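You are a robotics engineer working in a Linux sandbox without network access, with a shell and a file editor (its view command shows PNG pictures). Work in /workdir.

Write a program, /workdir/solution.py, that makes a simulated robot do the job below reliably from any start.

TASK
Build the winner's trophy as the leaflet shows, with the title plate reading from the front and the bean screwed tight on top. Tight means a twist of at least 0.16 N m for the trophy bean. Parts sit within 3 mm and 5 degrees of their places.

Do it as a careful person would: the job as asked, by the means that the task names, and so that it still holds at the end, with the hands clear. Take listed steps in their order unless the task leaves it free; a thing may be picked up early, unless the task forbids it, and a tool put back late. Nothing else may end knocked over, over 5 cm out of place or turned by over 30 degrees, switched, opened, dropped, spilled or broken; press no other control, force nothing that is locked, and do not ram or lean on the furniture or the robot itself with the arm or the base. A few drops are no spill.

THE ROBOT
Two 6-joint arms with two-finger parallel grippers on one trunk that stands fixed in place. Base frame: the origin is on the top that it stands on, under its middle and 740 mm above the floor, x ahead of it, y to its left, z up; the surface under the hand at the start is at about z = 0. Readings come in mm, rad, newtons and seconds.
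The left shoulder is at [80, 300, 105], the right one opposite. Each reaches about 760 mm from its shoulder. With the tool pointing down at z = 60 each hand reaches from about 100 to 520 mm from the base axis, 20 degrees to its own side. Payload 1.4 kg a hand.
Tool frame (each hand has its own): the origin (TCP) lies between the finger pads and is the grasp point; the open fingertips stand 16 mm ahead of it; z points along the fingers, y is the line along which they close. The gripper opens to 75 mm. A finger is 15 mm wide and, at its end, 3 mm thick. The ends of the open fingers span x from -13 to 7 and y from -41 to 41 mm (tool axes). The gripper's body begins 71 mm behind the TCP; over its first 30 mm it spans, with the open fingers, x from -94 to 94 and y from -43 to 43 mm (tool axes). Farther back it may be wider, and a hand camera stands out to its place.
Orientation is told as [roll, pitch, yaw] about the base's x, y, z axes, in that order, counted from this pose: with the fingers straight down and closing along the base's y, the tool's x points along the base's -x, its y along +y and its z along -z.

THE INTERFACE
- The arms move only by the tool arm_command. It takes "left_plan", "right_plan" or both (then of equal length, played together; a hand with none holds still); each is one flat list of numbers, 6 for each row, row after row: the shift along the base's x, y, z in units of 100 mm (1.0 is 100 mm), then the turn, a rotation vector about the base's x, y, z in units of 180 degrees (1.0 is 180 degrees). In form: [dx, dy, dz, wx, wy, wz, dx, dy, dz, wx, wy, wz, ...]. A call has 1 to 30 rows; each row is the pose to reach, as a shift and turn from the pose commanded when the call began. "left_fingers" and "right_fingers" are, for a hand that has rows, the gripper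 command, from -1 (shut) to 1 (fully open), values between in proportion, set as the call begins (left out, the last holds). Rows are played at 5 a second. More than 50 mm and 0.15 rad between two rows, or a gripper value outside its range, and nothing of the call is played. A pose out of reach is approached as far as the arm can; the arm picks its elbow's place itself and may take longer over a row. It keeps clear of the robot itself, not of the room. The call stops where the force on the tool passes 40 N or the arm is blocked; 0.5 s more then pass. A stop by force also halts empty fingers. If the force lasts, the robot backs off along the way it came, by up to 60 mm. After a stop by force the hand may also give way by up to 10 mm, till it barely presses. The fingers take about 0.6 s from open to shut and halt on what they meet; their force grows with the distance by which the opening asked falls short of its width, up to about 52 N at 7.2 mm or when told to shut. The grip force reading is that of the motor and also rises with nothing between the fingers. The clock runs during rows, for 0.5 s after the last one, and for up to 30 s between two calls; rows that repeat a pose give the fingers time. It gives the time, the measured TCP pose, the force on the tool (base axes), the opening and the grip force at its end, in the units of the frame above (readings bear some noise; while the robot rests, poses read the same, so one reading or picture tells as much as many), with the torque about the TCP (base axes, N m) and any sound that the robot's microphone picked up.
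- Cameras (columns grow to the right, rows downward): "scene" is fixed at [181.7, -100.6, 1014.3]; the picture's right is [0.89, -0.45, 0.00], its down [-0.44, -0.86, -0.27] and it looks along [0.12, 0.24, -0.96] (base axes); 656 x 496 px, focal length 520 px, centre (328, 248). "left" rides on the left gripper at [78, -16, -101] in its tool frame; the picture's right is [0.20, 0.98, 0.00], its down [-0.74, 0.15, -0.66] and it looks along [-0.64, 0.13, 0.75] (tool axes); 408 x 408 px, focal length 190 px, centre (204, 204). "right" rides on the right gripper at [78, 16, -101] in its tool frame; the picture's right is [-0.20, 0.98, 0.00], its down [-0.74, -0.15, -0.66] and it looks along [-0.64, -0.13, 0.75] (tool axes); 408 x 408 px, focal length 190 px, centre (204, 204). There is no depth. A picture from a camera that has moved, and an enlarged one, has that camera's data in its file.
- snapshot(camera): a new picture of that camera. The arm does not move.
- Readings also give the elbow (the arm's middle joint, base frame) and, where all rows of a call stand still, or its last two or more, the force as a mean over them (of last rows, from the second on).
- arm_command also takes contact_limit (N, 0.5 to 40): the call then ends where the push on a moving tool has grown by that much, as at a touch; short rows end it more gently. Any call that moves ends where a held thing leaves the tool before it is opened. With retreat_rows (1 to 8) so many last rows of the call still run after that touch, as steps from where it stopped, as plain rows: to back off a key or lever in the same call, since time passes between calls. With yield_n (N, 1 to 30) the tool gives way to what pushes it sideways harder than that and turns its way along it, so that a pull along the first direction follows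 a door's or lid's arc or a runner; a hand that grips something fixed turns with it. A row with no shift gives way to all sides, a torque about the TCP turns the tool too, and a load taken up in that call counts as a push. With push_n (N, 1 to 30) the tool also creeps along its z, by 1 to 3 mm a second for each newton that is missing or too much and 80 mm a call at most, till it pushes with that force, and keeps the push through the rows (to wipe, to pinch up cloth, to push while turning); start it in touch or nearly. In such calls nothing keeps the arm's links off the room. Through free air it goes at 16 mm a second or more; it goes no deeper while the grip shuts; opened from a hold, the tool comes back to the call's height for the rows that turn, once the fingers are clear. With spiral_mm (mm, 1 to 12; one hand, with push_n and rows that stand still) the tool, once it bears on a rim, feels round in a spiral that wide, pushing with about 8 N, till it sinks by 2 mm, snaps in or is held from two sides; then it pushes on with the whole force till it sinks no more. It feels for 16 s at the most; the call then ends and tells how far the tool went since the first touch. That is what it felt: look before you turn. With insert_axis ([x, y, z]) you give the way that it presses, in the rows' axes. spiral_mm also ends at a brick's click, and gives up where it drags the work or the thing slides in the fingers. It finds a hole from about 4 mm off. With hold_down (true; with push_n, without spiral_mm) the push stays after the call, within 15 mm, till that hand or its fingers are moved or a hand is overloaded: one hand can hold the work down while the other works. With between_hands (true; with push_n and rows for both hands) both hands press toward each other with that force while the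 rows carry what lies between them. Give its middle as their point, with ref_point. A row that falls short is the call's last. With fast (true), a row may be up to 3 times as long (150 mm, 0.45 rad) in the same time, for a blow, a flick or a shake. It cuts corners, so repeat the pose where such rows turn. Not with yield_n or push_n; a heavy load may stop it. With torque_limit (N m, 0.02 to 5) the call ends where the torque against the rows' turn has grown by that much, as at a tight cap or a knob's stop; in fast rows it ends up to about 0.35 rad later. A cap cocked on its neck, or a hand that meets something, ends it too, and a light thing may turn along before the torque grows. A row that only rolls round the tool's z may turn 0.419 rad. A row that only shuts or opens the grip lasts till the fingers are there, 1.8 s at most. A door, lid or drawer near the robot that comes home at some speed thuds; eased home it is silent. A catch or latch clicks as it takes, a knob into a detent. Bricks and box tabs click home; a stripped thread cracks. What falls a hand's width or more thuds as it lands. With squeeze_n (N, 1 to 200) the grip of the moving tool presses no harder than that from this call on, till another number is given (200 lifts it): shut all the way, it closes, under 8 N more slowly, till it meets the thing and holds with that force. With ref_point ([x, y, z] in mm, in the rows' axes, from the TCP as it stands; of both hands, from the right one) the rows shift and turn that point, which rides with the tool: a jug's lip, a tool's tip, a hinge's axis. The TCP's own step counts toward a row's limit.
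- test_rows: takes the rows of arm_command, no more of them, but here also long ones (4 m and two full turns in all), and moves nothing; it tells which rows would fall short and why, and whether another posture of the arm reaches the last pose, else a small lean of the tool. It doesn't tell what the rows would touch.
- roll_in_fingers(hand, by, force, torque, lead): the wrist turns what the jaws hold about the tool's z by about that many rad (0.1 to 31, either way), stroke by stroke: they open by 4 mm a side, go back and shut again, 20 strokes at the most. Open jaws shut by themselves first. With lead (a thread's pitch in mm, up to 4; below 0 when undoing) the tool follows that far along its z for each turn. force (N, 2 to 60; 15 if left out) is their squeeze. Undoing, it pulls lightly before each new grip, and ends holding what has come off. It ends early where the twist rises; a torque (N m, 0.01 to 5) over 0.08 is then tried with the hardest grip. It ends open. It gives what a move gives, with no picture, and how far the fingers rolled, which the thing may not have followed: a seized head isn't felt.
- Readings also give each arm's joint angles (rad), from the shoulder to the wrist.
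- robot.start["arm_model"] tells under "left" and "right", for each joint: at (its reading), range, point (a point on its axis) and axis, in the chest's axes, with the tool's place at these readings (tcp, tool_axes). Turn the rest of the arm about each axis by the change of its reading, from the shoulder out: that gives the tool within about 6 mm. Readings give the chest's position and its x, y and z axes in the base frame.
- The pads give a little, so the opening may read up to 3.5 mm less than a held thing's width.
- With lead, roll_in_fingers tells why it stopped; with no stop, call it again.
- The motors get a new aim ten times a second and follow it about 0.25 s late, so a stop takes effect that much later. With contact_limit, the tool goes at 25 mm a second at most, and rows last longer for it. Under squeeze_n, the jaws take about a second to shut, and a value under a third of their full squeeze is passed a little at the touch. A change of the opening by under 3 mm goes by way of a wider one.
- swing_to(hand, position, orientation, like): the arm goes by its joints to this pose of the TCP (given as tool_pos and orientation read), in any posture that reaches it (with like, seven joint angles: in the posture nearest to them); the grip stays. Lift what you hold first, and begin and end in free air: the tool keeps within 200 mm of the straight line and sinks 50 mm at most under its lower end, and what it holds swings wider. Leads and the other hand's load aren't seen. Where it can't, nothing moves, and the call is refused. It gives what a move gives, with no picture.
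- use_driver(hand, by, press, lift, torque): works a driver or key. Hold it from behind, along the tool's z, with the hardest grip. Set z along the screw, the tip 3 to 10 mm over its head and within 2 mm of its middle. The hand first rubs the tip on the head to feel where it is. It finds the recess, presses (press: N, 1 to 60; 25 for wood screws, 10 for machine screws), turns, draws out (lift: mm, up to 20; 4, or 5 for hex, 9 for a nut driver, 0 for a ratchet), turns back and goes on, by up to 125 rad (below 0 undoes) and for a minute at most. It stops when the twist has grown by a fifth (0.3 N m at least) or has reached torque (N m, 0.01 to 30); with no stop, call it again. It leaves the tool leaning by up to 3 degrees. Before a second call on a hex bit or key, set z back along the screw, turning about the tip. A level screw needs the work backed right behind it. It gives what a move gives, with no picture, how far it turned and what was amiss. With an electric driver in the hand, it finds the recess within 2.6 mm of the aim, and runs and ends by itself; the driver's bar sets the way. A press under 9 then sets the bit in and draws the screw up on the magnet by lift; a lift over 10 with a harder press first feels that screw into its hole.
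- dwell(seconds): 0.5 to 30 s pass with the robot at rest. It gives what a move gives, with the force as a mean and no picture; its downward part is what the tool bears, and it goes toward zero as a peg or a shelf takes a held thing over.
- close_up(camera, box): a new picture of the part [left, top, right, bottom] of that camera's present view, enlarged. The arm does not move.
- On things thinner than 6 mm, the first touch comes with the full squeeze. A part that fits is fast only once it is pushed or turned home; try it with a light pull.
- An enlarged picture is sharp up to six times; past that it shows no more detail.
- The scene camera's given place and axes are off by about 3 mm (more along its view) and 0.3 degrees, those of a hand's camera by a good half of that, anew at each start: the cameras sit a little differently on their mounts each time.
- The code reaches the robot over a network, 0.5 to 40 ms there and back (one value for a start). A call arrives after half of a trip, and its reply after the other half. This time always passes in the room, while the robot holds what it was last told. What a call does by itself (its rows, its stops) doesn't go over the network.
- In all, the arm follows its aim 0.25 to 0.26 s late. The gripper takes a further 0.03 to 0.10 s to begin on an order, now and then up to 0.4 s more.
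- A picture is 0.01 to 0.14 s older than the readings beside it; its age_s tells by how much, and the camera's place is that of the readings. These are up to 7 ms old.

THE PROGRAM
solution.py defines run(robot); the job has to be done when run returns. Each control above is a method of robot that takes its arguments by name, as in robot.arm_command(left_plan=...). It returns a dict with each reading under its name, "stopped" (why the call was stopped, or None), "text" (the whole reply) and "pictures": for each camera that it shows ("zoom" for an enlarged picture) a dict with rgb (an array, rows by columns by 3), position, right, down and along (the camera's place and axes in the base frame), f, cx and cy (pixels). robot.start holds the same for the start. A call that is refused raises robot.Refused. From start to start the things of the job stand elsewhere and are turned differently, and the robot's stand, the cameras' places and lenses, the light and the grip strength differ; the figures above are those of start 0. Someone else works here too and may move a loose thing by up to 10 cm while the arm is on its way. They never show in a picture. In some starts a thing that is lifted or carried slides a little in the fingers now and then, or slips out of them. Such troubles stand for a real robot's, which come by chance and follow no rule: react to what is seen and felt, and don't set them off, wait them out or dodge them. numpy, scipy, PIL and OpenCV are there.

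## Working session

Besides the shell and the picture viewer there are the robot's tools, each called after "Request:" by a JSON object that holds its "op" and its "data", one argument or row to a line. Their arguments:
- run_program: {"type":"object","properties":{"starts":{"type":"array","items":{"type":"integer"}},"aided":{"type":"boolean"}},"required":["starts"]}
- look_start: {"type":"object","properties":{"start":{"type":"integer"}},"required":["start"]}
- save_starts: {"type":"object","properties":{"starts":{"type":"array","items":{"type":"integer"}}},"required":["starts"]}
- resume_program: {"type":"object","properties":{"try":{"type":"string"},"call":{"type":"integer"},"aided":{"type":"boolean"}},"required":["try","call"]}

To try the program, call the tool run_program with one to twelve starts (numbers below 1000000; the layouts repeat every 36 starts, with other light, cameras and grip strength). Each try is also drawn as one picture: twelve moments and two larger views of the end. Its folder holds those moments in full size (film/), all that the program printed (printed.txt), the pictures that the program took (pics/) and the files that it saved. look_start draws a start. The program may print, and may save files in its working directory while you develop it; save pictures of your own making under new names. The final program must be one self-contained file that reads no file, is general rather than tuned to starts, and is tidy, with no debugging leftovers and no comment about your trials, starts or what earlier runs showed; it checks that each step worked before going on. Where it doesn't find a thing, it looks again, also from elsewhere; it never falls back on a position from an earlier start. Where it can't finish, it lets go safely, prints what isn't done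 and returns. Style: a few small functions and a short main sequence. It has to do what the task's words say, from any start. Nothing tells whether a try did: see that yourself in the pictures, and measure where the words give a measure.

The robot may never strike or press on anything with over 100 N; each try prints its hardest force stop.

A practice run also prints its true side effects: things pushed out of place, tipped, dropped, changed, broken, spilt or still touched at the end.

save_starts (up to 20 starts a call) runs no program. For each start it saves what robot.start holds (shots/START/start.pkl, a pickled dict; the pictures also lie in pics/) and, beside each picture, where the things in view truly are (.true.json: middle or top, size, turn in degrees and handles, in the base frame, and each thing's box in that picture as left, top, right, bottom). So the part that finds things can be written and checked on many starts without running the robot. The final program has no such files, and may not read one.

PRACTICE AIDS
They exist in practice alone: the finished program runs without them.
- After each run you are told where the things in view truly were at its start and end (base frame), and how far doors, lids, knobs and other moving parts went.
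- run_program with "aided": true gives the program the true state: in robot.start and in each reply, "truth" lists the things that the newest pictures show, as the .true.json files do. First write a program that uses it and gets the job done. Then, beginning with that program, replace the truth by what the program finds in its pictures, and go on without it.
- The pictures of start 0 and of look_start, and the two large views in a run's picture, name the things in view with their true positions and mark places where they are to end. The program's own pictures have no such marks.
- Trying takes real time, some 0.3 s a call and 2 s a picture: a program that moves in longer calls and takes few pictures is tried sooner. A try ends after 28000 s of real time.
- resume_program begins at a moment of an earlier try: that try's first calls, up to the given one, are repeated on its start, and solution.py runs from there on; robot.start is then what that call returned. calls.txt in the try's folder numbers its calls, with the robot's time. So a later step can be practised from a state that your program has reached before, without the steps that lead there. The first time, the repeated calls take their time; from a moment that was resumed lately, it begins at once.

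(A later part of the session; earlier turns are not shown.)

```bash
cd /workdir && cat src/e_outlines.py src/f_recognising.py
```

```text
# ---------------------------------------------------------------- fitting outlines

CHANNELS = np.array([[1 / 3, 1.0, -0.6], [1 / 3, 0, 1.2], [1 / 3, -1.0, -0.6]], np.float32)


class View:
    """One picture, good for as long as its camera has not moved."""

    def __init__(self, world, camera, picture):
        self.world, self.camera, self.rgb = world, camera + " camera", picture["rgb"]
        self.focal, self.centre = picture["f"], np.array([picture["cx"], picture["cy"]])
        self.size = np.array(self.rgb.shape[1::-1])
        self.colour = self.rgb.astype(np.float32) @ CHANNELS

    def project(self, points):
        """Pixels and depths of points in the base frame."""
        local = carry(inv(self.world.frame(self.camera)), points)
        return local[..., :2] / np.maximum(local[..., 2:], 1) * self.focal + self.centre, local[..., 2]

    def ground(self, pixels, height=0.0):
        """Where the sight lines through these pixels come down to that height."""
        frame = self.world.frame(self.camera)
        rays = np.c_[(pixels - self.centre) / self.focal, np.ones(len(pixels))] @ frame[:3, :3].T
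        return frame[:3, 3] + rays * (height - frame[2, 3]) / np.minimum(rays[:, 2:], -0.01)

    def within(self, pixels, border=3):
        return ((pixels > border) & (pixels < self.size - border)).all(-1)

    def slopes(self, points):
        """How the pixels change with the points: n x 2 x 3."""
        pixels, depth = self.project(points)
        axes = self.world.frame(self.camera)[:3, :3].T
        return (self.focal * axes[:2] - (pixels - self.centre)[..., None] * axes[2]) / depth[:, None, None]


def hidden(eye, points, bodies, margin):
    """Which points some body hides from the eye."""
    result = np.zeros(len(points), bool)
    rays = (points - eye) / norm(points - eye, axis=1, keepdims=True)
    for solid, frame in bodies:
        middle = carry(frame, solid.middle) - eye
        near = (norm(np.cross(rays, middle), axis=1) < solid.radius + abs(margin)) & ~result
        if near.any() and solid.heights(carry(inv(frame), eye)).max() > margin:
            result[near] = solid.blocks(carry(inv(frame), eye), carry(inv(frame), points[near]), margin)
    return result


def border(view, points, step):
    """Points along the picture's outline of a convex shape, with their outward normals."""
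    pixels, depth = view.project(points)
    if depth.min() < 10 or np.abs(pixels).max() > 2e4:
        return np.zeros((0, 3)), np.zeros((0, 2))
    a = cv2.convexHull(pixels.astype(np.float32), returnPoints=False).ravel()
    b = np.roll(a, -1)
    sides = pixels[b] - pixels[a]
    ends = np.r_[0, np.cumsum(norm(sides, axis=1))]
    marks = np.arange(step / 2, ends[-1], step)
    side = np.searchsorted(ends, marks) - 1
    length = np.diff(ends)[side, None]
    share = (marks - ends[side])[:, None] / length
    keep = view.within(pixels[a[side]] + share * sides[side])
    near, far = (1 - share) / depth[a[side], None], share / depth[b[side], None]
    spots = (near * points[a[side]] + far * points[b[side]]) / (near + far)
    return spots[keep], (sides[side, ::-1] * (1, -1) / length)[keep]


def outline(view, name, step=5):
    """The visible edges of a thing: points in its own frame, and their normals in the picture."""
    world = view.world
    frame, eye = world.frame(name), world.frame(view.camera)[:3, 3]
    own, found = world.bodies([name]), []
    shapes = [(solid.points, [body for body in own if body[0] is not solid], 0.4) for solid, _ in own]
    for points, rest, margin in shapes + [(rim, own, -0.3) for rim in RIMS.get(name, [])]:
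        spots, normals = border(view, carry(frame, points), step)
        found.append(np.c_[spots, normals][~hidden(eye, spots, rest, margin)])
    found = np.vstack(found)
    if name == "fingertips":
        found = found[carry(inv(frame), found[:, :3])[:, 2] > -3]
    else:
        found = found[~hidden(eye, found[:, :3], world.bodies(n for n in world.things() if n != name), 0.7)]
        found = found[~hidden(eye, found[:, :3], world.arm_bodies("left") + world.arm_bodies("right"), 1.2)]
    return carry(inv(frame), found[:, :3]), found[:, 3:]


def best_shift(view, pixels, normals, doubt):
    """The shift in the picture, within its doubt, that lays the outline on the strongest edges."""
    reach = np.minimum(3.5 * np.sqrt(np.diag(doubt)) + 4, 150)
    stride = max(1.0, reach.max() / 30)
    blurred = cv2.GaussianBlur(view.colour, (0, 0), 0.6 + 0.7 * stride)
    scale = stride / (blurred[..., :1] + 25) / 8
    across, along = (cv2.Sobel(blurred, -1, *order) * scale for order in ((1, 0), (0, 1)))
    shifts = np.stack(np.meshgrid(*[np.arange(-r, r, stride) for r in reach]), -1).reshape(-1, 2)
    few = slice(None, None, len(pixels) // 150 + 1)
    spots = pixels[few] + shifts[:, None]
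    u, v = np.clip(spots, 0, view.size - 1).astype(int).transpose(2, 0, 1)
    a, b, (nu, nv) = across[v, u], along[v, u], normals[few].T[..., None].astype(np.float32)
    edge = np.maximum(norm(a * nu + b * nv, axis=2) - norm(b * nu - a * nv, axis=2), 0) * view.within(spots)
    far = np.einsum("ni,ij,nj->n", shifts, inv(doubt + 4 * np.eye(2)), shifts)
    return shifts[np.argmax((edge / (edge + 0.04)).mean(1) - 0.006 * far)]


def nearest_edges(view, pixels, normals, width):
    """For each outline point the offset of the likeliest edge along its normal, and that edge's strength."""
    offsets = np.arange(-3 * width - 2, 3 * width + 2.1, 0.5)
    line = pixels[:, None] + offsets[:, None] * normals[:, None] - 0.5
    profile = sum(cv2.remap(view.colour, (line + k * normals[:, None, ::-1] * (1, -1)).astype(np.float32), None,
                            cv2.INTER_LINEAR, borderMode=cv2.BORDER_REPLICATE) for k in range(-2, 3)) / 5
    slope = norm(gaussian_filter1d(profile, 2.2, axis=1, order=1, mode="nearest"), axis=2)
    slope *= 2 / (profile[..., 0].mean(1, keepdims=True) + 25)
    before, here, after = slope[:, :-2], slope[:, 1:-1], slope[:, 2:]
    strength = here ** 2 / (here ** 2 + 0.025 ** 2) * ((here >= before) & (here > after))
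    choice = (strength * here ** 0.3 * np.exp(-offsets[1:-1] ** 2 / (2 * width ** 2))).argmax(1)
    before, here, after, strength = (a[np.arange(len(pixels)), choice] for a in (before, here, after, strength))
    return offsets[choice + 1] + np.clip((before - after) / (before - 2 * here + after - 1e-9), -1, 1) / 4, strength


def agreement(normals, good):
    """The share of an outline that lies on edges, in the direction in which it is worst."""
    weights = (normals @ np.linalg.eigh(normals.T @ normals)[1]) ** 2
    return ((good @ weights + 4 * good.mean()) / (weights.sum(0) + 4)).min()


def pixel_rows(view, points, normals, middle):
    """How far outline points move along their normals for a small shift and turn about the middle."""
    pull = np.einsum("ni,nij->nj", normals, view.slopes(points))
    return np.c_[pull, np.cross(points - middle, pull)]


def fit(view, name, needed=0.6):
    """Lays a thing's outline on the picture and, if it sits well, lets the filter learn from that.

    Gives the share of the outline that lies on edges, or 0 if too little of it is in sight.
    """
    world = view.world
    spots, normals = outline(view, name)
    if len(spots) < 12:
        return 0.0
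    points = carry(world.frame(name), spots)
    middle = points.mean(0)
    slope, ray = view.slopes(middle[None])[0], middle - world.frame(view.camera)[:3, 3]
    per_mm = norm(slope[0])
    doubt = slope @ world.doubt(name, view.camera, middle) @ slope.T + per_mm ** 2 * np.eye(2)
    shift = best_shift(view, view.project(points)[0], normals, 2 * doubt)
    warp = pixel_rows(view, points, normals, middle)
    warp -= normals @ np.linalg.lstsq(normals, warp)[0]
    # Each picture has errors of its own, most of all in the distance that it tells by size.
    by_size = hypot(0.25, 0.08 * per_mm) / (np.std(warp[:, :3] @ ray) + 1)
    noise = np.r_[spread(hypot(0.15, 0.3 / per_mm), 0.2), by_size]
    world.renew("picture", noise)
    prior, finest, width = world.state.copy(), 1.5 * max(1, per_mm / 4), 0
    for count in itertools.count():
        if count % 3 == 1:
            spots, normals = outline(view, name)
            if len(spots) < 12:
                world.state = prior
                return 0.0
        motion = adjoint(pose(-middle)) @ (world.jacobian(name) - world.jacobian(view.camera))
        if count == 0:
            doubt = np.sqrt(((warp @ motion @ world.cov) * (warp @ motion)).sum(1).max())
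            width = np.clip(3 * doubt, 3 * finest, 10 * finest)
        own = world.slots["picture"]
        motion[:, own] = np.c_[np.eye(6), np.r_[ray, 0, 0, 0]]
        points = carry(world.frame(name), spots)
        rows = pixel_rows(view, points, normals, middle)
        lead = shift * (count == 0) + normals * (rows @ motion[:, own] @ world.state[own])[:, None]
        offset, strength = nearest_edges(view, view.project(points)[0] + lead, normals, width)
        weight = strength / (1 + (offset / (0.8 * width)) ** 2) ** 2
        weight *= min(1, 20 / (weight.sum() + 1e-9)) / (0.35 * min(width, 3 * finest)) ** 2
        miss = offset + normals @ shift * (count == 0) + rows @ (motion @ (world.state - prior))
        evidence = motion, rows.T @ (rows * weight[:, None]), rows.T @ (weight * miss)
        world.state = prior + world.gain(*evidence[:2], trust=0.15) @ evidence[2]
        if width == finest:
            break
        width = max(0.85 * width, finest)
    world.state, share = prior, agreement(normals, (np.abs(offset) < 0.8 * width) & (strength > 0.4))
    if share >= needed:
        world.loosen("picture", 8 * (1 - share) * noise)
        world.learn(name, view.camera, *evidence)
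    return share


# ---------------------------------------------------------------- recognising things

# Warmth, redness and lightness, as logarithms counted from the blue of the table.
TINTS = dict(plinth=(0.23, 0, -0.5), leaflet=(0.36, 0, 0.4), rest=(0.9, -0.2, -0.3), foot=(1.2, -0.6, -0.4),
             column=(0.55, 0.1, -0.6), collar=(0.2, 0, -0.1), stem=(1.0, 1.1, -0.6), saucer=(1.2, -0.6, -0.3),
             cup=(1.4, -0.6, -0.7), lid=(0.42, -0.05, 0.5), bean=(1.1, -0.15, -0.9))
FIRST_YAWS = dict(plinth=np.arange(4) * pi / 2, leaflet=[0], rest=[-0.8, 0, 0.8], cup=np.arange(8) * pi / 4,
                  bean=np.arange(3) * pi / 3)
MARBLE_TOP = corners((-65, 65), (-58, 58), (PLINTH_TOP,))  # the plinth's sides mirror the table
SLOT_RAILS = corners((SLOT_X - 4, SLOT_X + 4), np.linspace(-45, 45, 7), (50,))
Guess = collections.namedtuple("Guess", "score name place in_sight")


class Segments:
    """What stands out from the table in one picture, as patches at several levels of contrast, largest first."""

    def __init__(self, view):
        self.view, self.free, self.patches = view, self.open_table(view), []
        if self.free.sum() < 500:
            return
        logs = np.log(cv2.GaussianBlur(view.rgb.astype(np.float32), (0, 0), 1) + 8)
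        self.tints = logs @ np.float32([[1, 1, 1 / 3], [0, -2, 1 / 3], [-1, 1, 1 / 3]])
        sample = self.tints[self.free][::7]
        self.tints -= np.median(sample[sample[:, 0] <= np.median(sample[:, 0])], axis=0)
        contrast = (self.tints[..., 0] + 0.3 * np.clip(self.tints[..., 2], 0, 0.6)) * self.free
        for level in (0.13, 0.22, 0.4, 0.65):
            for contour in cv2.findContours(np.uint8(contrast > level), cv2.RETR_EXTERNAL, cv2.CHAIN_APPROX_SIMPLE)[0]:
                if cv2.contourArea(contour) > 30:
                    self.patches.append((cv2.drawContours(0 * np.uint8(self.free), [contour], 0, 1, -1) > 0) & self.free)
        self.patches.sort(key=lambda patch: -patch.sum())

    @staticmethod
    def open_table(view):
        """Which pixels look at the table, past the robot and what it has built."""
        world, shape = view.world, view.size[::-1] // 4
        ground = view.ground(np.indices(shape)[::-1].reshape(2, -1).T * 4.0 + 2)
        robot = world.arm_bodies("left") + world.arm_bodies("right")
        robot += world.bodies(["stand"] + world.things("left") + world.things("right"))
        robot += world.bodies(world.things("plinth") if "plinth" in world.found else [])
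        free = (np.abs(ground[:, :2] - (350, 0)) < (400, 780)).all(1)
        free[free] = ~hidden(world.frame(view.camera)[:3, 3], ground[free], robot, 2.5)
        return free.reshape(shape).repeat(4, 0).repeat(4, 1)

    def share_on(self, mask, points):
        pixels = self.view.project(points)[0]
        columns, rows = pixels[self.view.within(pixels)].astype(int).T
        return mask[rows, columns].sum() / len(points)

    def match(self, patch, name, yaw):
        """Slides and turns a thing on the table till its picture covers the patch best: the overlap and the place."""
        view, body = self.view, SOLIDS[name][0]
        shapes, to_camera = shapes_of(view.world, name), inv(view.world.frame(view.camera))
        left, top, width, height = cv2.boundingRect(np.uint8(patch))
        low = np.maximum((left - width // 2 - 4, top - height // 2 - 4), 0)
        window = np.s_[low[1]:top + 3 * height // 2 + 4, low[0]:left + 3 * width // 2 + 4]
        patch, free = patch[window], self.free[window]

        def place(x, y, turn=0.0):
            return pose((x, y, 0), (yaw + turn / body.radius) * Z)

        def drawn(shapes, values):
            mask, frame = np.zeros(patch.shape, np.uint8), to_camera @ place(*values)
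            for points in shapes:
                local = carry(frame, points)
                pixels = local[:, :2] / np.maximum(local[:, 2:], 20) * view.focal + view.centre - low - 0.5
                cv2.fillConvexPoly(mask, cv2.convexHull(np.int32(8 * pixels)), 1, shift=3)
            return mask.view(bool) & free

        def overlap(values):
            whole = drawn(shapes, values)
            sure = drawn([MARBLE_TOP], values) if name == "plinth" else whole
            return np.count_nonzero(whole & patch) / np.count_nonzero(sure | patch)

        middle = view.ground(np.argwhere(patch).mean(0)[None, ::-1] + low, min(body.middle[2], 40))[0]
        first = np.r_[middle[:2], [0] * (name in FIRST_YAWS)]
        if overlap(first) < 0.3:
            return 0.0, None
        simplex = first + body.radius / 3 * np.eye(len(first) + 1, len(first))
        best = minimize(lambda values: -overlap(values), first, method="Nelder-Mead",
                        options=dict(initial_simplex=simplex, xatol=body.radius / 50, fatol=0.01))
        return -best.fun, place(*best.x)

    def guesses(self, patch):
        """What a patch may be, by its colour and shape."""
        tint = np.median(self.tints[patch], axis=0)
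        for name, usual in TINTS.items():
            leeway, base = 0.08 + 0.35 * hypot(*usual[:2]), SOLIDS[name][0].points
            oddness = norm((tint - usual) / (leeway, 0.6 * leeway, 0.5))
            for yaw in FIRST_YAWS.get(name, [0]) if oddness < 2 and not self.view.world.parent(name) else []:
                overlap, place = self.match(patch, name, yaw)
                if overlap < 0.55 or name == "leaflet" and place[0, 0] < 0.7:
                    continue
                in_sight = self.share_on(self.free, carry(place, base[base[:, 2] < 60]))
                if name == "plinth":
                    in_sight = 1.5 * min(in_sight, self.share_on(self.tints[..., 0] > 0.45, carry(place, SLOT_RAILS)))
                if in_sight > 0.45:
                    yield Guess(overlap - 0.05 * oddness ** 2, name, place, in_sight)


def shapes_of(world, name):
    """The corners of a thing's bodies and of what it carries, in its own frame."""
    carried = [(solid.points, inv(world.frame(name)) @ frame) for solid, frame in world.bodies(world.things(name))]
    if name == "rest" and "plate" not in world.tree:
        carried = [(SOLIDS["plate"][0].points, pose(8 * Z))]
    return [solid.points for solid in SOLIDS[name]] + [carry(frame, points) for points, frame in carried]


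def book_found(world, name, place):
    """Enters a thing as newly seen. The plate stands in its rest with its face toward the robot."""
    if name == "rest":
        place = place @ pose(turn=pi * Z * (place[0, 0] < 0))
        if "plate" not in world.tree:
            world.put("plate", "rest", pose(8 * Z), spread((0.3, 0.7, 0.2), (0.1, 1, 0.2)))
    world.found.add(name)
    world.put(name, None, place, spread((4, 4, 0.1), (0.1, 0.1, 3)))
    world.loosen(name, spread((40, 40, 8), (3, 3, 4)) if name == "leaflet" else spread((40, 40, 0), (0, 0, 4)))


def pin(view, name, place):
    """Tells the filter in which direction the camera saw a thing. Gives False, and does not, if that is too far off."""
    world, point = view.world, view.world.frame(name)[:3, 3]
    across = np.linalg.svd(place[None, :3, 3] - world.frame(view.camera)[:3, 3])[2][1:] / 3
    off, doubt = across @ (place[:3, 3] - point), across @ world.doubt(name, view.camera, point) @ across.T
    turn = wrap((yaw_of(place) - yaw_of(world.frame(name))) * (2 if name in ("rest", "bean") else 1))
    if off @ inv(doubt + np.eye(2)) @ off > 16 or name in FIRST_YAWS and abs(turn) > 0.25:
        return False
    rows = np.c_[across, np.zeros((2, 3))]
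    motion = adjoint(pose(-point)) @ (world.jacobian(name) - world.jacobian(view.camera))
    world.learn(name, view.camera, motion, rows.T @ rows, rows.T @ off)
    return True


def trial(view, guess):
    """How well a guess's outline fits, tried on a copy of the filter and with some freedom in distance."""
    view = copy.copy(view)
    view.world = copy.deepcopy(view.world)
    book_found(view.world, guess.name, guess.place)
    view.world.loosen(guess.name, spread((0, 0, 6), (1, 1, 0)))
    pin(view, guess.name, guess.place)
    return fit(view, guess.name, needed=2)


def alike(guess, other):
    return guess.name == other.name and (guess.name != "plinth" or (guess.place.T @ other.place)[0, 0] > 0.8)


def recognise(view, point):
    """Enters the thing that an enlarged picture shows in front of a point, and gives its name.

    A thing that is not shown beyond doubt is only kept as a hunch.
    """
    world, segments, tried = view.world, Segments(view), []
    central = [patch for patch in segments.patches if segments.share_on(patch, point[None])]
    found = sorted((guess for patch in central for guess in segments.guesses(patch)), key=lambda guess: -guess.score)
    for guess in found:
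        if guess.score > found[0].score - 0.15 and not any(alike(guess, other) for _, other in tried):
            tried.append((guess.score + trial(view, guess), guess))
    tried.sort(key=lambda entry: -entry[0])
    note('tried',' '.join('%s %.2f %.2f %.0f s%.1f|'%(g.name,g.score,t-g.score,yaw_of(g.place)*57.3,g.in_sight) for t,g in tried))
    if not tried or tried[0][0] < 1.2:
        return None
    merit, (score, name, place, in_sight) = tried[0]
    handle_unclear = name == "cup" and any(guess.name == name and guess.score > score - 0.012
                                           and (guess.place.T @ place)[0, 0] < 0.9 for guess in found)
    enough = max([score + 0.65 if name == "plinth" else 1.3] + [rival for rival, _ in tried[1:]]) + 0.1
    if merit < enough or in_sight < 0.85 or handle_unclear:
        if merit > world.hunches.get(name, [0])[0]:
            world.hunches[name] = merit, place[:3, 3]
        return None
    if name == "leaflet" or name not in world.found or not pin(view, name, place):
        book_found(world, name, place)
        pin(view, name, place)
    fit(view, name, 0.75)
    return name


def lose(world, name):
    """Notes that a thing is no longer where it was believed to be."""
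    point = world.frame(name)[:3, 3] * (1, 1, 0)
    if world.parent(name):
        world.put(name, None, pose(point), spread(0, 0))
    world.found.discard(name)
    world.hunches.pop(name, None)
    if name != "plinth":
        world.hunches[name] = 0, point
```

```bash
cd /workdir && cat src/g_motion.py src/h_views.py
```

```text
# ---------------------------------------------------------------- moving

class Trouble(Exception):
    """A step did not work out."""


class NoWay(Trouble):
    """A move was not begun, for want of room."""


FLOOR = (block((-900, 1200), (-1200, 1200), (-50, 0)), np.eye(4))
SELF_MARGIN = 14.0  # the robot keeps this much room round its own parts


class Space:
    """Tells how far an arm, with what it holds, stays from everything else.

    The other arm is taken where it is, or at all the postures given.
    """

    def __init__(self, world, hand, opening=None, ignore=(), load=None, floor=None, others=(None,)):
        self.world, self.hand = world, hand
        self.opening = world.opening[hand] if opening is None else opening
        load = {name: inv(world.frame(hand)) @ world.frame(name) for name in world.things(hand)} if load is None else load
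        self.load = [(solid, grip) for name, grip in load.items() for solid in SOLIDS[name]]
        self.fixed = world.bodies(name for name in world.things() if name not in (*ignore, *load))
        self.other = [body for joints in others for body in world.arm_bodies(OTHER[hand], joints)]
        self.floor = [] if floor is None else [(FLOOR[0], pose(floor * Z))]

    def room(self, joints, enough=40.0):
        frames = self.world.links(self.hand, joints)
        hand = hand_bodies(self.hand, frames[6], self.opening) + [(s, frames[6] @ grip) for s, grip in self.load]
        links = link_bodies(frames)
        enough = clearance(hand + links[1:], self.fixed, enough)
        enough = clearance(hand + links[3:], self.floor, enough)
        enough = clearance(hand + links[1:], self.other, enough + SELF_MARGIN) - SELF_MARGIN
        return clearance(hand, links[:2], enough + SELF_MARGIN / 2) - SELF_MARGIN / 2

    def route(self, start, goal, margin):
        """Corners of a free way between two postures, from two trees that grow toward each other. None if it fails.

        The way keeps the margin, except close to an end that has less room itself.
        """
        ends = [(end, self.room(end) - 2) for end in (start, goal)]

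        def free(joints):
            needed = min(margin, *(room + 1.5 * margin * norm(joints - end) for end, room in ends))
            return self.room(joints, needed + 1) > needed

        def open_way(a, b):
            count = int(np.abs(b - a) @ (560, 560, 480, 260, 200, 140) / 30) + 1
            return all(free(a + (b - a) * t) for t in np.random.default_rng(0).permutation(count + 1) / count)

        def shortened(way):
            if len(way) < 3:
                return way
            skip = next(i for i in range(len(way) - 1, 0, -1) if i == 1 or open_way(way[0], way[i]))
            return way[:1] + shortened(way[skip:])

        chance, trees = np.random.default_rng(0), [[[start]], [[goal]]]
        high = np.array([0, -0.25, 1.5, 0.9, 0, 0])
        for count in range(250):
            grown, other = trees[count % 2], trees[1 - count % 2]
            way = grown[0]
            if count:
                aim = start + (goal - start) * chance.random(6)
                aim += (high - aim) * chance.random() * (0, 1, 1, 1, 1, 1) + chance.normal(0, 0.1 + count / 400, 6)
                way = min(grown, key=lambda w: norm(w[-1] - aim))
                aim = way[-1] + (np.clip(aim, LOW + 0.05, HIGH - 0.05) - way[-1]) * chance.uniform(0.3, 1)
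                if not open_way(way[-1], aim):
                    continue
                way = way + [aim]
                grown.append(way)
            rest = min(other, key=lambda w: norm(w[-1] - way[-1]))
            if open_way(way[-1], rest[-1]):
                return shortened((way + rest[::-1])[::-1 if count % 2 else 1])
        return None


def lowest_safe(world):
    """How low a hand may travel: above the loose parts, or above the rod as long as a tall thing is not found."""
    return 50 if world.found >= {"plinth", "leaflet"} else 240


def in_steps(hand, start, end):
    """Postures from start (left out) to end, each within one row of the one before."""
    tools = [chain(hand, start + (end - start) * t)[6] for t in np.linspace(0, 1, 6)]
    pace = max(max(norm((a - b)[:3, 3]) / 40, norm(turn_of(a @ inv(b))) / 0.125) for a, b in zip(tools, tools[1:]))
    count = int(5 * pace) + 1
    return [start + (end - start) * t for t in np.arange(1, count + 1) / count]


class Drive:
    """What an arm was last told, which way its joints were going, and how far they hang under their commands."""

    def __init__(self, world, hand):
        self.aim, self.command = world.joints[hand], chain(hand, world.motors[hand])[6]
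        self.lead, self.sag = np.zeros(6), np.zeros(6)


class Rig:
    """The robot, moved and read through the filter."""

    def __init__(self, robot):
        self.robot, self.reply, self.world = robot, robot.start, World(robot.start)
        self.drives = {hand: Drive(self.world, hand) for hand in SIDE}
        self.lenses = {name: View(self.world, name, picture) for name, picture in robot.start["pictures"].items()}

    def call(self, control, **arguments):
        try:
            reply = getattr(self.robot, control)(**arguments)
        except self.robot.Refused as refusal:
            raise Trouble(f"{control} was refused: {refusal}") from refusal
        if "left_tool_pos" in reply:
            self.reply = reply
            self.world.read(reply)
        return reply

    def play(self, hand, way, touching=False, **options):
        """Runs through joint postures, leading each joint by its friction. Tells whether a torque limit ended it.

        The joints are soft: where a move may touch something, aiming past it makes a gentle push.
        """
        world, drive = self.world, self.drives[hand]
        start = last = drive.aim if touching else world.joints[hand]
        postures = [joints for a, b in zip([start, *way], way) for joints in in_steps(hand, a, b)]
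        while postures:
            origin, tools = drive.command, []
            while postures and len(tools) < 27:
                joints = postures.pop(0)
                change = np.where(abs(way[-1] - start) + abs(joints - start) > 0.004, joints - last, 0)
                drive.lead, drive.aim, last = np.clip(drive.lead + change / 0.0015, -1, 1), joints, joints
                command = chain(hand, joints + drive.sag + drive.lead * (FRICTION + BACKLASH))[6]
                tools, drive.command = tools + between(drive.command, command, 48, 0.145), command
                world.follow(hand, np.where(abs(joints - way[-1]) > 0.012, joints, world.motors[hand]))
            rows = [np.r_[(tool - origin)[:3, 3] / 100, turn_of(tool @ inv(origin)) / pi] for tool in tools + tools[-1:]]
            reply = self.call("arm_command", **{hand + "_plan": np.ravel(rows).tolist()}, **options)
            stopped = reply["stopped"] or next((key for key in reply if "out of reach" in key), None)
            if stopped:
                self.drives[hand] = Drive(world, hand)
                if "torque_limit" in options and "torque" in stopped:
                    return True
                raise Trouble(f"the {hand} arm was stopped: {stopped}")
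        if not touching:
            drive.sag += (last + drive.lead * BACKLASH - world.motors[hand]) * min(0.35 + 3 * norm(last - start), 0.8)
        return False

    def line(self, hand, *tools, step=25.0, touching=False, **options):
        """Moves the tool along straight lines."""
        starts = [self.world.links(hand, self.drives[hand].aim if touching else None)[6], *tools]
        postures = [self.world.solve(hand, tool, 0.0) for a, b in zip(starts, tools) for tool in between(a, b, step, 0.12)]
        if any(joints is None for joints in postures):
            raise Trouble(f"the {hand} arm cannot reach along its way")
        return self.play(hand, postures, touching, **options)

    def travel(self, hand, goal, **options):
        """Moves to a posture by a way that keeps clear of everything and well above the loose parts."""
        if goal is None:
            raise Trouble(f"the {hand} arm cannot reach its goal")
        start, space = self.world.joints[hand], Space(self.world, hand, floor=lowest_safe(self.world))
        if np.abs(goal - start).max() < 0.02 and not options:
            return
        way = space.route(start, goal, 24.0) or space.route(start, goal, 12.0)
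        if way is None:
            raise NoWay(f"the {hand} arm finds no free way")
        self.play(hand, way[1:], **options)

    def fingers(self, hand, opening, squeeze=200):
        self.play(hand, [self.drives[hand].aim] * (6 if opening == 0 else 2), touching=True,
                  squeeze_n=squeeze, **{hand + "_fingers": min(opening / 37.5 - 1, 1)})

    def view(self, camera, point=None, radius=0.0):
        """A new picture; with a point, enlarged round it. None if that is out of the camera's field."""
        if point is None:
            return View(self.world, camera, self.call("snapshot", camera=camera)["pictures"][camera])
        lens = self.lenses[camera]
        pixel, depth = lens.project(point)
        if depth < 30 or not lens.within(pixel):
            return None
        half = lens.size / 2 * np.clip(2 * radius * lens.focal / depth / lens.size.min(), 1 / 6, 1)
        middle = np.clip(pixel, half, lens.size - half)
        box = [int(round(value)) for value in (*(middle - half), *(middle + half))]
        return View(self.world, camera, self.call("close_up", camera=camera, box=box)["pictures"]["zoom"])

    def measure(self, camera, name, spot=None, radius=None, also=(), needed=0.6):
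        """Takes a close look at a thing, or at a spot on it. Gives those of it and the things named that fit."""
        points = np.vstack([solid.points for solid in SOLIDS[name]])
        middle = (points.min(0) + points.max(0)) / 2
        point = carry(self.world.frame(name), middle if spot is None else spot)
        doubt = np.sqrt(np.linalg.eigvalsh(self.world.doubt(name, camera + " camera", point))[1])
        view = self.view(camera, point, (radius or 1.15 * norm(points - middle, axis=1).max()) + 3 * doubt + 3)
        return {thing for thing in (name, *also) if view and fit(view, thing, needed) >= needed}


# ---------------------------------------------------------------- looking for things

HIGH_VIEW, LOW_VIEW = (-0.39, 1.565, 1.42, 0, 0), (-0.36, 1.92, 1.405, 0, 0)  # postures, but for the swing


def rest_posture(hand):
    return np.array([0.6 * SIDE[hand], -0.3, 1.4, 1.0, 0, 0])


def bearing(hand, point):
    return atan2(point[1] - 300 * SIDE[hand], point[0] - 60)


def lookouts(world, hand, point, distances, tilts, others=(None,)):
    """Free postures from which the hand's camera has a clear sight of the point, best first."""
    space, mount = Space(world, hand, floor=lowest_safe(world), others=others), world.tree[hand + " camera"][1][:3, 3]
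    screens = world.bodies(n for n in ("leaflet", "stand") if n in world.tree) + world.arm_bodies(OTHER[hand], others[0])
    for swing, distance, tilt in itertools.product((0, 20, -20, 40, -40, 65, -65, 90, -90), distances, tilts):
        axes = pointing(bearing(hand, point) + radians(swing), radians(tilt))
        tool = pose(point - carry(axes, mount + distance * np.array([-0.26, 0.1 * SIDE[hand], 0.96]))) @ axes
        joints = world.solve(hand, tool, 0.06)
        if joints is not None and space.room(joints) > 18 and not hidden(carry(tool, mount), point[None], screens, 0)[0]:
            yield joints


def rise(rig, hand):
    """From wherever the hand starts, straight up and then back to a high posture."""
    tool = rig.world.frame(hand)
    heading = bearing(hand, tool[:3, 3])
    back = -30 * np.array([np.cos(heading), np.sin(heading), 0]) * (norm(tool[:2, 3] - (60, 300 * SIDE[hand])) > 300)
    rig.line(hand, pose((*(tool[:3, 3] + back)[:2], 270)) @ pointing(heading, radians(45)))


def calibrate(rig, hand):
    """Finds how the camera sits on its mount, from the open fingertips."""
    rig.world.put("fingertips", hand, pose(), spread(0.05, 0.05))
    rig.measure(hand, "fingertips", (0, 0, 10), 46)
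    del rig.world.tree["fingertips"]


def look_round(rig, camera):
    """Takes a close look at all that stands out in a camera's picture. Gives the names of the things recognised."""
    wide = rig.view(camera)
    segments, looked_at = Segments(wide), []
    for patch in segments.patches:
        if any(old[patch].mean() > 0.5 and (name or patch.sum() > 0.6 * old.sum()) for old, name in looked_at):
            continue
        if any(segments.guesses(patch)):
            pixels = np.argwhere(patch)[:, ::-1] + 0.5
            point = wide.ground(pixels.mean(0, keepdims=True))[0]
            radius = (1.5 * np.abs(pixels - pixels.mean(0)).max() + 4) * wide.project(point)[1] / wide.focal
            view = rig.view(camera, point, radius)
            looked_at.append((patch, view and recognise(view, point)))
    return {name for _, name in looked_at if name}


def stations():
    """Cameras and postures that together show the whole table. A camera without a posture looks as it stands."""
    yield from ((camera, None) for camera in ("scene", *SIDE))
    for folded, swings in ((HIGH_VIEW, (-10, 35, -45)), (LOW_VIEW, (-80, -25, 30, 85, -110)), (HIGH_VIEW, (80, 10, -80))):
        for swing, hand in itertools.product(swings, SIDE):
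            yield hand, np.r_[radians(swing) * SIDE[hand], folded]
        yield "scene", None


def closer_look(world, point, count):
    """A camera and a posture for a look down on a point, another for each count."""
    hands = sorted(SIDE, key=lambda hand: -SIDE[hand] * point[1])[::-1 if count % 2 else 1]
    choices = ((hand, joints) for hand in hands for joints in lookouts(world, hand, point, (260, 330, 420), (15, 35, 0)))
    return next(itertools.islice(choices, 9 * (count // 2), None), ("scene", None))


def visit(rig, hand, posture):
    """Goes to a posture if there is room for that, and tells whether it did."""
    if Space(rig.world, hand, floor=lowest_safe(rig.world)).room(posture) < 10:
        return False
    with contextlib.suppress(NoWay):
        rig.travel(hand, posture)
        return True
    return False


def search(rig, wanted):
    """Looks from more and more places till the wanted things are all found. Hunches are followed first."""
    world, tour, visits = rig.world, stations(), collections.Counter()
    while missing := [name for name in wanted if name not in world.found]:
        hunch = next((name for name in missing if name in world.hunches and visits[name] < 5), None)
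        if hunch:
            camera, posture = closer_look(world, world.hunches.pop(hunch)[1], visits[hunch])
            visits[hunch] += 1
        else:
            camera, posture = next(tour, (None, None))
        note('search',missing,hunch,camera,posture)
        if camera is None:
            raise Trouble(f"not found: {', '.join(missing)}")
        if posture is None or not world.things(camera) and visit(rig, camera, posture):
            look_round(rig, camera)


def survey(rig):
    """Finds all things, and lets each hand's camera take its bearings from the plinth and the rod."""
    world = rig.world
    look_round(rig, "scene")
    for hand in SIDE:
        calibrate(rig, hand)
        rise(rig, hand)
    for hand in SIDE:
        rig.play(hand, [np.r_[radians(-55) * SIDE[hand], HIGH_VIEW]])
        look_round(rig, hand)
    search(rig, TINTS)
    for hand in SIDE:
        rig.travel(hand, rest_posture(hand))
    for hand in SIDE:
        for spot, radius, distances, tilts in (((0, 0, 80), 150, (330, 300, 360), (30, 45, 20)),
                                               ((ROD_X, 0, ROD_TOP - 15), 40, (260, 230, 300, 350), (60, 45, 75, 30))):
            point = carry(world.frame("plinth"), spot)
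            rig.travel(hand, next(lookouts(world, hand, point, distances, tilts), rest_posture(hand)))
            rig.measure(hand, "plinth", spot, radius)
```

```bash
cd /workdir && cat src/i_plans.py src/j_steps.py
```

```text
# ---------------------------------------------------------------- planning grips

# The width between the fingers, and how high the fingertips stay above the part's base.
GRIPS = dict(foot=(56, 1.8), column=(34, 6), collar=(42, 1.8), stem=(26, 2.5), saucer=(28, 13.5), cup=(57, 22),
             lid=(24, 9), bean=(23, 22), plate=(3, 22))
SEAT = dict(zip(ORDER + ["bean"], PLINTH_TOP + np.cumsum([0] + [HEIGHT[name] for name in ORDER])), plate=PLINTH_TOP)
MOUTH = dict(dict.fromkeys(SEAT, ROD_TOP), plate=51.0)  # where a part begins to go on or in
FINAL_YAW = dict(plate=0.0, cup=-pi / 2)
STEEP = radians(57)  # from this tilt on, the rod passes the palm
SWINGS = np.radians([0, 15, -15, 30, -30, 45, -45, 60, -60, 75, -75, 90, -90, 105, -105, 120, -120, 135, -135])


def opening_for(name):
    return min(GRIPS[name][0] + (30 if name == "bean" else 22), 75)


def grip_on(name, heading, tilt):
    """The tool in the part's frame."""
    side = (-1 if tilt < 0 else 1, 1, 1)
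    return pose(GRIPS[name][1] * Z, heading * Z) @ pose(-2.5 * X * side) @ pointing(0, tilt) @ pose(-CORNER * side)


def heading_of(tool):
    return atan2(-tool[0, 1], tool[1, 1])


def tilt_of(tool):
    return atan2(-tool[2, 0], -tool[2, 2])


def over(world, name, height, yaw=0.0):
    """A part's frame at some height on the upright line through its place."""
    return world.frame("plinth") @ pose((SLOT_X if name == "plate" else ROD_X, 0, height), yaw * Z)


def least_room(space, tools):
    """The least clearance over these tool poses; below zero if one is out of reach."""
    postures = [space.world.solve(space.hand, tool, 0.05) for tool in tools]
    if any(joints is None for joints in postures):
        return -99.0
    return min(space.room(joints, 20.0) for joints in postures)


def working_space(world, hand, name):
    """The room for a hand at the trophy, where its fingers may come close to the parts below."""
    below = [part for part in ORDER if SEAT[part] < SEAT[name]]
    return Space(world, hand, GRIPS[name][0] + 12, [name, *below], {}, -5, [rest_posture(OTHER[hand])])


def leaned(name, grip, tilt):
    """The grip after the hand has pivoted about its pads to another tilt."""
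    pads = pose((GRIPS[name][1] + 5) * Z, heading_of(grip) * Z)
    return pads @ pose(turn=(tilt_of(grip) - tilt) * Y) @ inv(pads) @ grip


def way_down(world, hand, name, grip, yaw):
    """Heights and grips that take a part down to its place, as far as the hand has room."""
    space, way, height = working_space(world, hand, name), [], MOUTH[name] + 22
    while True:
        if height < MOUTH[name] - 45 and SEAT[name] + GRIPS[name][1] < ROD_TOP - 80 and tilt_of(grip) < STEEP - 0.01:
            turned = leaned(name, grip, STEEP)
            if least_room(space, [over(world, name, way[-1][0], yaw) @ turned]) > 8:
                grip = turned
                way.append((way[-1][0], grip))
        if least_room(space, [over(world, name, max(height, PLINTH_TOP + 7), yaw) @ grip]) < 7:
            return way
        way.append((height, grip))
        if height == SEAT[name]:
            return way
        height = max(height - 14, SEAT[name])


def best_way_down(world, hand, name, grip):
    """The cost, the part's turn and the way with which the hand gets it closest to its place."""
    line, best = over(world, name, 0), (np.inf, None, [])
    swings = dict(plate=[], bean=np.radians(range(48, -1, -6))).get(name, SWINGS[:11])
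    yaws = [bearing(hand, line[:3, 3]) + swing - heading_of(line @ grip) for swing in swings]
    for yaw in ([FINAL_YAW[name]] if name in FINAL_YAW else []) + yaws:
        way = way_down(world, hand, name, grip, yaw)
        if way and way[-1][0] <= max(MOUTH[name] - 35, SEAT[name]):
            cost = way[-1][0] - SEAT[name] + 25 * (yaw != FINAL_YAW.get(name, yaw))
            if cost < best[0] - 5:
                best = cost, yaw, way
            if way[-1][0] == SEAT[name]:
                break
    return best


def headings_on(name, base):
    """Headings of the hand, in the part's frame, at which the fingers find a good hold."""
    if name in ("plate", "bean"):
        return [pi / 2, -pi / 2] if name == "plate" else [0, pi, 0.5, -0.5, pi + 0.5, pi - 0.5, pi / 2, -pi / 2]
    return [heading for heading in base + SWINGS if name != "cup" or abs(np.sin(heading)) < 0.82]


def grips_at(world, hand, name, tilt):
    """Rooms and grips with which the hand can take the part from where it stands, the roomiest first."""
    frame = world.frame(name)
    space = Space(world, hand, opening_for(name), [name] + ["rest"] * (name == "plate"), {}, None, [rest_posture(OTHER[hand])])
    grips = [grip_on(name, heading, tilt) for heading in headings_on(name, bearing(hand, frame[:3, 3]) - yaw_of(frame))]
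    rooms = [least_room(space, [raised(frame @ grip, height) for height in (0, 70)]) for grip in grips]
    return [(rooms[i], grips[i]) for i in np.argsort(np.negative(rooms), kind="stable") if rooms[i] > 3]


def best_plan(world, name):
    """The hand and the grip with which a part is best taken from where it stands."""
    plans = []
    tilts = (10, 20, 30, 0) if name == "plate" else (35, 28, 42, 22, 15, 0, -15, -24, -30)
    for hand, (rank, tilt) in itertools.product(SIDE, enumerate(tilts)):
        price = 3 * rank + abs(norm(world.frame(name)[:2, 3] - (60, 300 * SIDE[hand])) - 300) / 100
        if plans and min(plan[0] for plan in plans) < price:
            continue
        for room, grip in grips_at(world, hand, name, radians(tilt))[:None if name in FINAL_YAW else 1]:
            cost = best_way_down(world, hand, name, grip)[0]
            plans.append((price + 20 - room + 20 / room - 1 + min(cost, 200), hand, grip))
    if not plans:
        raise Trouble(f"no hand can take the {name}")
    return min(plans, key=lambda plan: plan[0])[1:]


def best_hand(world, name):
    """The least cost at which a part goes into its place from a well-chosen grip, and the hand for that."""
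    return min((best_way_down(world, hand, name, grip_on(name, 0, radians(35)))[0], hand) for hand in SIDE)


def good_spot(world, hand, name, grip):
    """A free spot where this hand can stand a part down, to be taken well by the best hand for it, or by this one."""
    here, tried = world.frame(name)[:3, 3], copy.deepcopy(world)
    space = Space(world, hand, opening_for(name), [name], {}, None, [rest_posture(OTHER[hand])])
    points = sorted(corners(range(120, 460, 35), range(-490, 500, 35), (0,)), key=lambda point: norm(point - here))
    for taker, point, swing in itertools.product((best_hand(world, name)[1], hand), points, (0, 0.5, -0.5)):
        place = pose(point, (bearing(hand, point) + swing - heading_of(grip)) * Z)
        tried.put(name, None, place, spread(0, 0))
        if (clearance(tried.bodies([name]), space.fixed) > 30
                and least_room(space, [raised(place @ grip, height) for height in (0, 70)]) > 10
                and any(room > 10 for room, _ in grips_at(tried, taker, name, radians(35)))):
            return place
    raise Trouble(f"there is no free spot for the {name}")


def standoff(world, hand, tool):
    """A pose behind this one, along the fingers or, where the wrist would run out, flatter."""
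    behind = [pose(carry(pointing(heading_of(tool), tilt), -60 * Z)) @ raised(tool, 3)
              for tilt in np.linspace(tilt_of(tool), pi / 2, 6)]
    return next((pose_ for pose_ in behind if world.solve(hand, pose_) is not None), behind[0])


def swing_range(world, hand, name, tilt):
    """The least and the greatest heading, in the plinth's frame, at which a hand can hold a part on the rod."""
    space, line = working_space(world, hand, name), over(world, name, 0)
    middle, heights = bearing(hand, line[:3, 3]) - yaw_of(line), (SEAT[name], SEAT[name] + 9)

    def free(heading):
        tools = [over(world, name, z) @ grip_on(name, heading, tilt) for z in heights]
        return least_room(space, tools + [standoff(world, hand, tools[0])] * (name == "cup")) > 8

    return [[middle, *itertools.takewhile(free, middle + sign * np.radians(range(3, 90, 3)))][-1] for sign in (-1, 1)]


def best_stroke(world, angle):
    """The hand, its tilt, heading and turn that take the cup farthest through this angle, clear of the handle."""
    strokes = []
    for hand, tilt in itertools.product(SIDE, np.radians([40, 55])):
        low, high = swing_range(world, hand, "cup", tilt)
        for heading in np.linspace(low, high, 25):
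            turn = np.clip(heading + angle, low, high) - heading
            if abs(np.sin(heading - turn_in_place(world, "cup"))) < 0.78:
                cost = abs(angle - turn) + 0.02 * (abs(2 * heading + turn - low - high) + low - high + tilt)
                strokes.append((cost, hand, tilt, heading, turn))
    if not strokes:
        raise Trouble("no hand can turn the cup")
    return min(strokes)[1:]


# ---------------------------------------------------------------- handling one part

SQUEEZE = 35
IN_FINGERS = spread((1.0, 0.3, 1.0), (0.6, 1.5, 0.6))


def grip_of(world, name):
    return inv(world.frame(name)) @ world.frame(world.parent(name))


def miss(world, name):
    """Where the part's base is, counted from the mouth of its place."""
    return carry(inv(over(world, name, MOUTH[name])), world.frame(name)[:3, 3])


def book_held(world, hand, name, held):
    """A held part can slide and pivot along the pads, and a round one can spin, but it cannot leave their plane."""
    spin = spread(0, (0, 0, 3 * (name != "plate")))
    world.found.add(name)
    world.put(name, hand, held, np.c_[adjoint(inv(held)) * IN_FINGERS, spin])


def height_of(world, name):
    return MOUTH[name] + miss(world, name)[2]


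def turn_in_place(world, name):
    return yaw_of(inv(world.frame("plinth")) @ world.frame(name))


def book_placed(world, name):
    height = max(height_of(world, name), SEAT[name]) if name == "bean" else SEAT[name]
    place = inv(world.frame("plinth")) @ over(world, name, height, 0 if name == "plate" else turn_in_place(world, name))
    world.put(name, "plinth", place, spread((0.4, 0.5, 0.8), (1, 1, 0.3) if name == "plate" else (0.3, 0.3, 3)))


def holds(world, hand, name):
    width = GRIPS[name][0]
    return max(width - 6, 1.2) < world.opening[hand] < width + (11 if name == "bean" else 4)


def close_on(rig, hand, name, grip, squeeze=SQUEEZE):
    """Shuts the fingers, which centre the part between them."""
    world = rig.world
    off = inv(world.frame(hand)) @ world.frame(name) @ grip
    rig.fingers(hand, 0, squeeze)
    note('closed',name,'%.1f'%world.opening[hand],off[:3,3],turn_of(off)*57.3,force(rig,hand))
    if not holds(world, hand, name):
        raise Trouble(f"the fingers did not get the {name}")
    book_held(world, hand, name, pose(off[:3, 3] * (1, 0, 1), turn_of(off) * Y) @ inv(grip))


def make_way(rig, hand, tools):
    """Sends the other hand to rest if it is near where this one is to work."""
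    world, other = rig.world, OTHER[hand]
    if least_room(Space(world, hand, 75, ignore=world.things(), load={}), tools) < 15:
        rig.travel(other, rest_posture(other))


def watch(rig, hand, name, work=()):
    """Brings a hand to where its camera sees the mouth of a part's place, clear of the other hand and of its work."""
    world = rig.world
    point = over(world, name, MOUTH[name] - 5)[:3, 3]
    tilts = (30, 45, 15) if name == "plate" else (60, 45, 75, 30)
    others = [None] + [world.solve(OTHER[hand], tool, -0.2) for tool in work]
    rig.travel(hand, next(lookouts(world, hand, point, (260, 230, 300, 350), tilts, others), rest_posture(hand)))


def see_standing(rig, hand, name):
    """Checks through the hand's camera that a loose part is still where it was."""
    loose = rig.world.parent(name) or name
    if loose not in rig.measure(hand, loose, also={name} - {loose}, needed=0.5):
        lose(rig.world, loose)
        raise Trouble(f"the {loose} is not where it was")


def take(rig, hand, name, grip):
    world = rig.world
    make_way(rig, hand, [raised(world.frame(name) @ grip, height) for height in (0, 70)])
    rig.travel(hand, world.solve(hand, raised(world.frame(name) @ grip, 70)),
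               squeeze_n=200, **{hand + "_fingers": opening_for(name) / 37.5 - 1})
    world.loosen(world.parent(name) or name, spread((1, 1, 0), (0, 0, 0.5)))
    for height, step in ((14, 15), (0, 2.5)):
        see_standing(rig, hand, name)
        rig.line(hand, raised(world.frame(name) @ grip, height), step=step, touching=height == 0)
    close_on(rig, hand, name, grip)
    rig.line(hand, raised(world.frame(hand), 25), step=8, touching=True)
    rig.line(hand, raised(world.frame(hand), 45))


def stand_down(rig, hand, name):
    """Stands a held part on the table, at a spot from which it can be taken well."""
    world = rig.world
    place = good_spot(world, hand, name, grip_of(world, name))
    note('stand down',name,place[:3,3])
    make_way(rig, hand, [raised(place @ grip_of(world, name), height) for height in (0, 70)])
    rig.travel(hand, world.solve(hand, raised(place @ grip_of(world, name), 70)))
    world.loosen(name, world.give[name])
    rig.measure(hand, name)
    rig.line(hand, raised(place @ grip_of(world, name), 14), step=15)
    rig.line(hand, raised(place @ grip_of(world, name), -4), step=2.5, touching=True)
    frame = world.frame(name)
    world.put(name, None, pose(frame[:3, 3] * (1, 1, 0), yaw_of(frame) * Z), spread((4, 4, 0.1), (0.1, 0.1, 3)))
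    rig.fingers(hand, opening_for(name))
    rig.line(hand, raised(world.frame(hand), 70), step=12)
    see_standing(rig, hand, name)


def look_at_mouth(rig, hand, name):
    """Both cameras measure the held part against the rod or the slot, allowing for more and more of a slide."""
    world = rig.world
    spot = (SLOT_X, 0, 60) if name == "plate" else (ROD_X, 0, ROD_TOP)
    radius = dict(plate=58, saucer=48, cup=55, lid=42, bean=50).get(name, 36)
    below = dict(lid=["cup"], bean=["lid"]).get(name, [])
    for slide in (0, 3, 8):
        world.loosen(name, slide * world.give[name])
        seen = {thing for camera in (OTHER[hand], hand)
                for thing in rig.measure(camera, "plinth", spot, radius + 2 * slide, below + [name], 0.5)}
        note('seen',seen,miss(rig.world,name),'sd',np.sqrt(np.diag(rig.world.doubt(name,'plinth',rig.world.frame(name)[:3,3]))),'in hand',rig.world.state[rig.world.slots[name]]*[1,1,1,57,57,57])
        if name in seen and len(seen) > 1:
            return
    if seen <= {name}:
        lose(world, "plinth")
        raise Trouble("the plinth is not where it was")
    raise Trouble(f"the {name} is not seen in the fingers")


def enter(rig, hand, name, yaw, work):
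    """Brings a held part over its place and starts it onto the rod or into the slot."""
    world = rig.world
    depth = min(MOUTH[name] - SEAT[name], 14)

    def at(height, shift=(0, 0, 0)):
        return pose(shift) @ over(world, name, MOUTH[name] + height, yaw) @ grip_of(world, name)

    make_way(rig, hand, work)
    rig.travel(hand, world.solve(hand, at(22)))
    watch(rig, OTHER[hand], name, work)
    world.loosen("plinth", spread((0.4, 0.4, 0), (0, 0, 0.2)))
    world.loosen(name, world.give[name])
    look_at_mouth(rig, hand, name)
    for _ in range(5):
        rig.line(hand, at(18), touching=True)
        rig.line(hand, at(5), step=2.5)
        look_at_mouth(rig, hand, name)
        if norm(miss(world, name)[:2]) > 2.8:
            continue
        rig.line(hand, at(-4), step=1.5, touching=True)
        note('at -4',miss(world,name),force(rig,hand))
        if norm(miss(world, name)[:2]) > 2.8:
            continue
        rig.line(hand, at(-depth - 4), step=2.5, touching=True)
        note('pushed',miss(world,name),force(rig,hand))
        if name == "bean":
            return
        if miss(world, name)[2] > -0.7 * depth:
            circle = [min(t, 6, 2 * (4 * pi - t)) * np.array([np.cos(t), np.sin(t), 0]) for t in np.linspace(0, 4 * pi, 24)]
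            rig.line(hand, *[at(-depth - 4, shift) for shift in circle], touching=True)
            note('wiggled',miss(world,name),force(rig,hand))
        world.loosen(name, world.give[name])
        look_at_mouth(rig, hand, name)
        if miss(world, name)[2] < -0.7 * depth and norm(miss(world, name)[:2]) < 3:
            return
    raise Trouble(f"the {name} does not go into its place")


def lower(rig, hand, name, yaw, way):
    """Follows the rod down; where the palm would meet its tip, the hand pivots on a light grip."""
    world = rig.world
    for (height, _), (next_height, _) in zip(way, way[1:]):
        if height == next_height:
            rig.line(hand, over(world, name, height, yaw) @ grip_of(world, name), step=10)
            note('before pivot',miss(world,name),force(rig,hand))
            rig.fingers(hand, 0, 6)
            grip = grip_of(world, name)
            tilts = [*np.linspace(tilt_of(grip), STEEP + 1.8 / HEIGHT[name], 6)[1:], STEEP]
            rig.line(hand, *[over(world, name, height, yaw) @ leaned(name, grip, t) for t in tilts], touching=True)
            book_held(world, hand, name, inv(world.frame(hand)) @ over(world, name, height_of(world, name), yaw))
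            note('pivoted',miss(world,name),force(rig,hand),world.opening[hand],TRUTH.get(name))
    grip = grip_of(world, name)
    rig.line(hand, over(world, name, way[-1][0] + 10, yaw) @ grip, step=10, touching=True)
    note('low',miss(world,name)+(0,0,MOUTH[name]-SEAT[name]),force(rig,hand))
    rig.line(hand, over(world, name, way[-1][0] - 2, yaw) @ grip, step=3, touching=True)
    note('seat',miss(world,name)+(0,0,MOUTH[name]-SEAT[name]),force(rig,hand))


def open_round(rig, hand, name):
    """Stops pushing and opens the fingers round a part that is in its place."""
    book_placed(rig.world, name)
    rig.play(hand, [rig.world.joints[hand]], touching=True)
    rig.fingers(hand, GRIPS[name][0] + (28 if name == "bean" else 12))


def draw_back(rig, hand):
    rig.line(hand, standoff(rig.world, hand, rig.world.frame(hand)), step=12)


def twist(rig, hand, name, angle, pace=0.115, sink=0.0, **options):
    """Turns a held part about the rod, by so many rad a row. Tells whether a torque limit ended the turn."""
    world = rig.world
    height, yaw, grip = height_of(world, name) - sink, turn_in_place(world, name), grip_of(world, name)
    turns = np.linspace(0, angle, int(abs(angle) / pace) + 2)[1:]
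    return rig.line(hand, *[over(world, name, height, yaw + turn) @ grip for turn in turns], touching=True, **options)


def swing_round(rig, hand, heading):
    """Takes the open fingers round the bean to another heading."""
    world = rig.world
    tool, line = inv(world.frame("plinth")) @ world.frame(hand), over(world, "bean", height_of(world, "bean"))
    angle = wrap(heading_of(tool) - heading)
    turns = np.linspace(angle, 0, int(abs(angle) / 0.115) + 2)[1:]
    rig.line(hand, *[line @ grip_on("bean", heading + turn, tilt_of(tool)) for turn in turns])


def reach_for(rig, hand, name, heading, tilt, work):
    """Brings the open fingers round a part on the rod, with the other hand looking on."""
    world = rig.world
    tool = over(world, name, height_of(world, name)) @ grip_on(name, heading, tilt)
    work = [over(world, name, SEAT[name]) @ grip_on(name, turned, tilt) for turned in work]
    work += [standoff(world, hand, end) for end in (tool, work[-1])]
    make_way(rig, hand, work)
    rig.travel(hand, world.solve(hand, standoff(world, hand, tool)),
               squeeze_n=200, **{hand + "_fingers": opening_for(name) / 37.5 - 1})
    watch(rig, OTHER[hand], name, work)
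    for camera in (OTHER[hand], hand):
        rig.measure(camera, name, also=["plinth"])
    rig.line(hand, over(world, name, height_of(world, name)) @ grip_on(name, heading, tilt), step=8)


def put_in_place(rig, hand, name, grip):
    """Takes a held part down the rod or into the slot, and lets it go there. The bean gets its first turn."""
    world = rig.world
    _, yaw, way = best_way_down(world, hand, name, grip)
    if not way:
        raise Trouble(f"the {hand} hand cannot bring the {name} to its place")
    note('=====',name,hand,'tilt %.0f'%(tilt_of(grip)*57.3),'ends',way[-1][0]-SEAT[name],'yaw %.0f'%(yaw*57.3))
    work = [over(world, name, height, yaw) @ held for height, held in way[::3] + way[-1:]]
    if name == "bean":
        stroke = wrap(swing_range(world, hand, name, tilt_of(grip))[0] + 0.06 - yaw - heading_of(grip))
        work += [over(world, name, SEAT[name], yaw + share * stroke) @ grip for share in (1, 0.75, 0.25, 0.5)]
    enter(rig, hand, name, yaw, work + [standoff(world, hand, work[-1])])
    if name == "bean":
        twist(rig, hand, name, stroke, 0.06, 8)
    elif name != "plate":
        lower(rig, hand, name, yaw, way)
    open_round(rig, hand, name)
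    if name == "bean":
        swing_round(rig, hand, yaw + heading_of(grip) + stroke / 2)
    draw_back(rig, hand)
```

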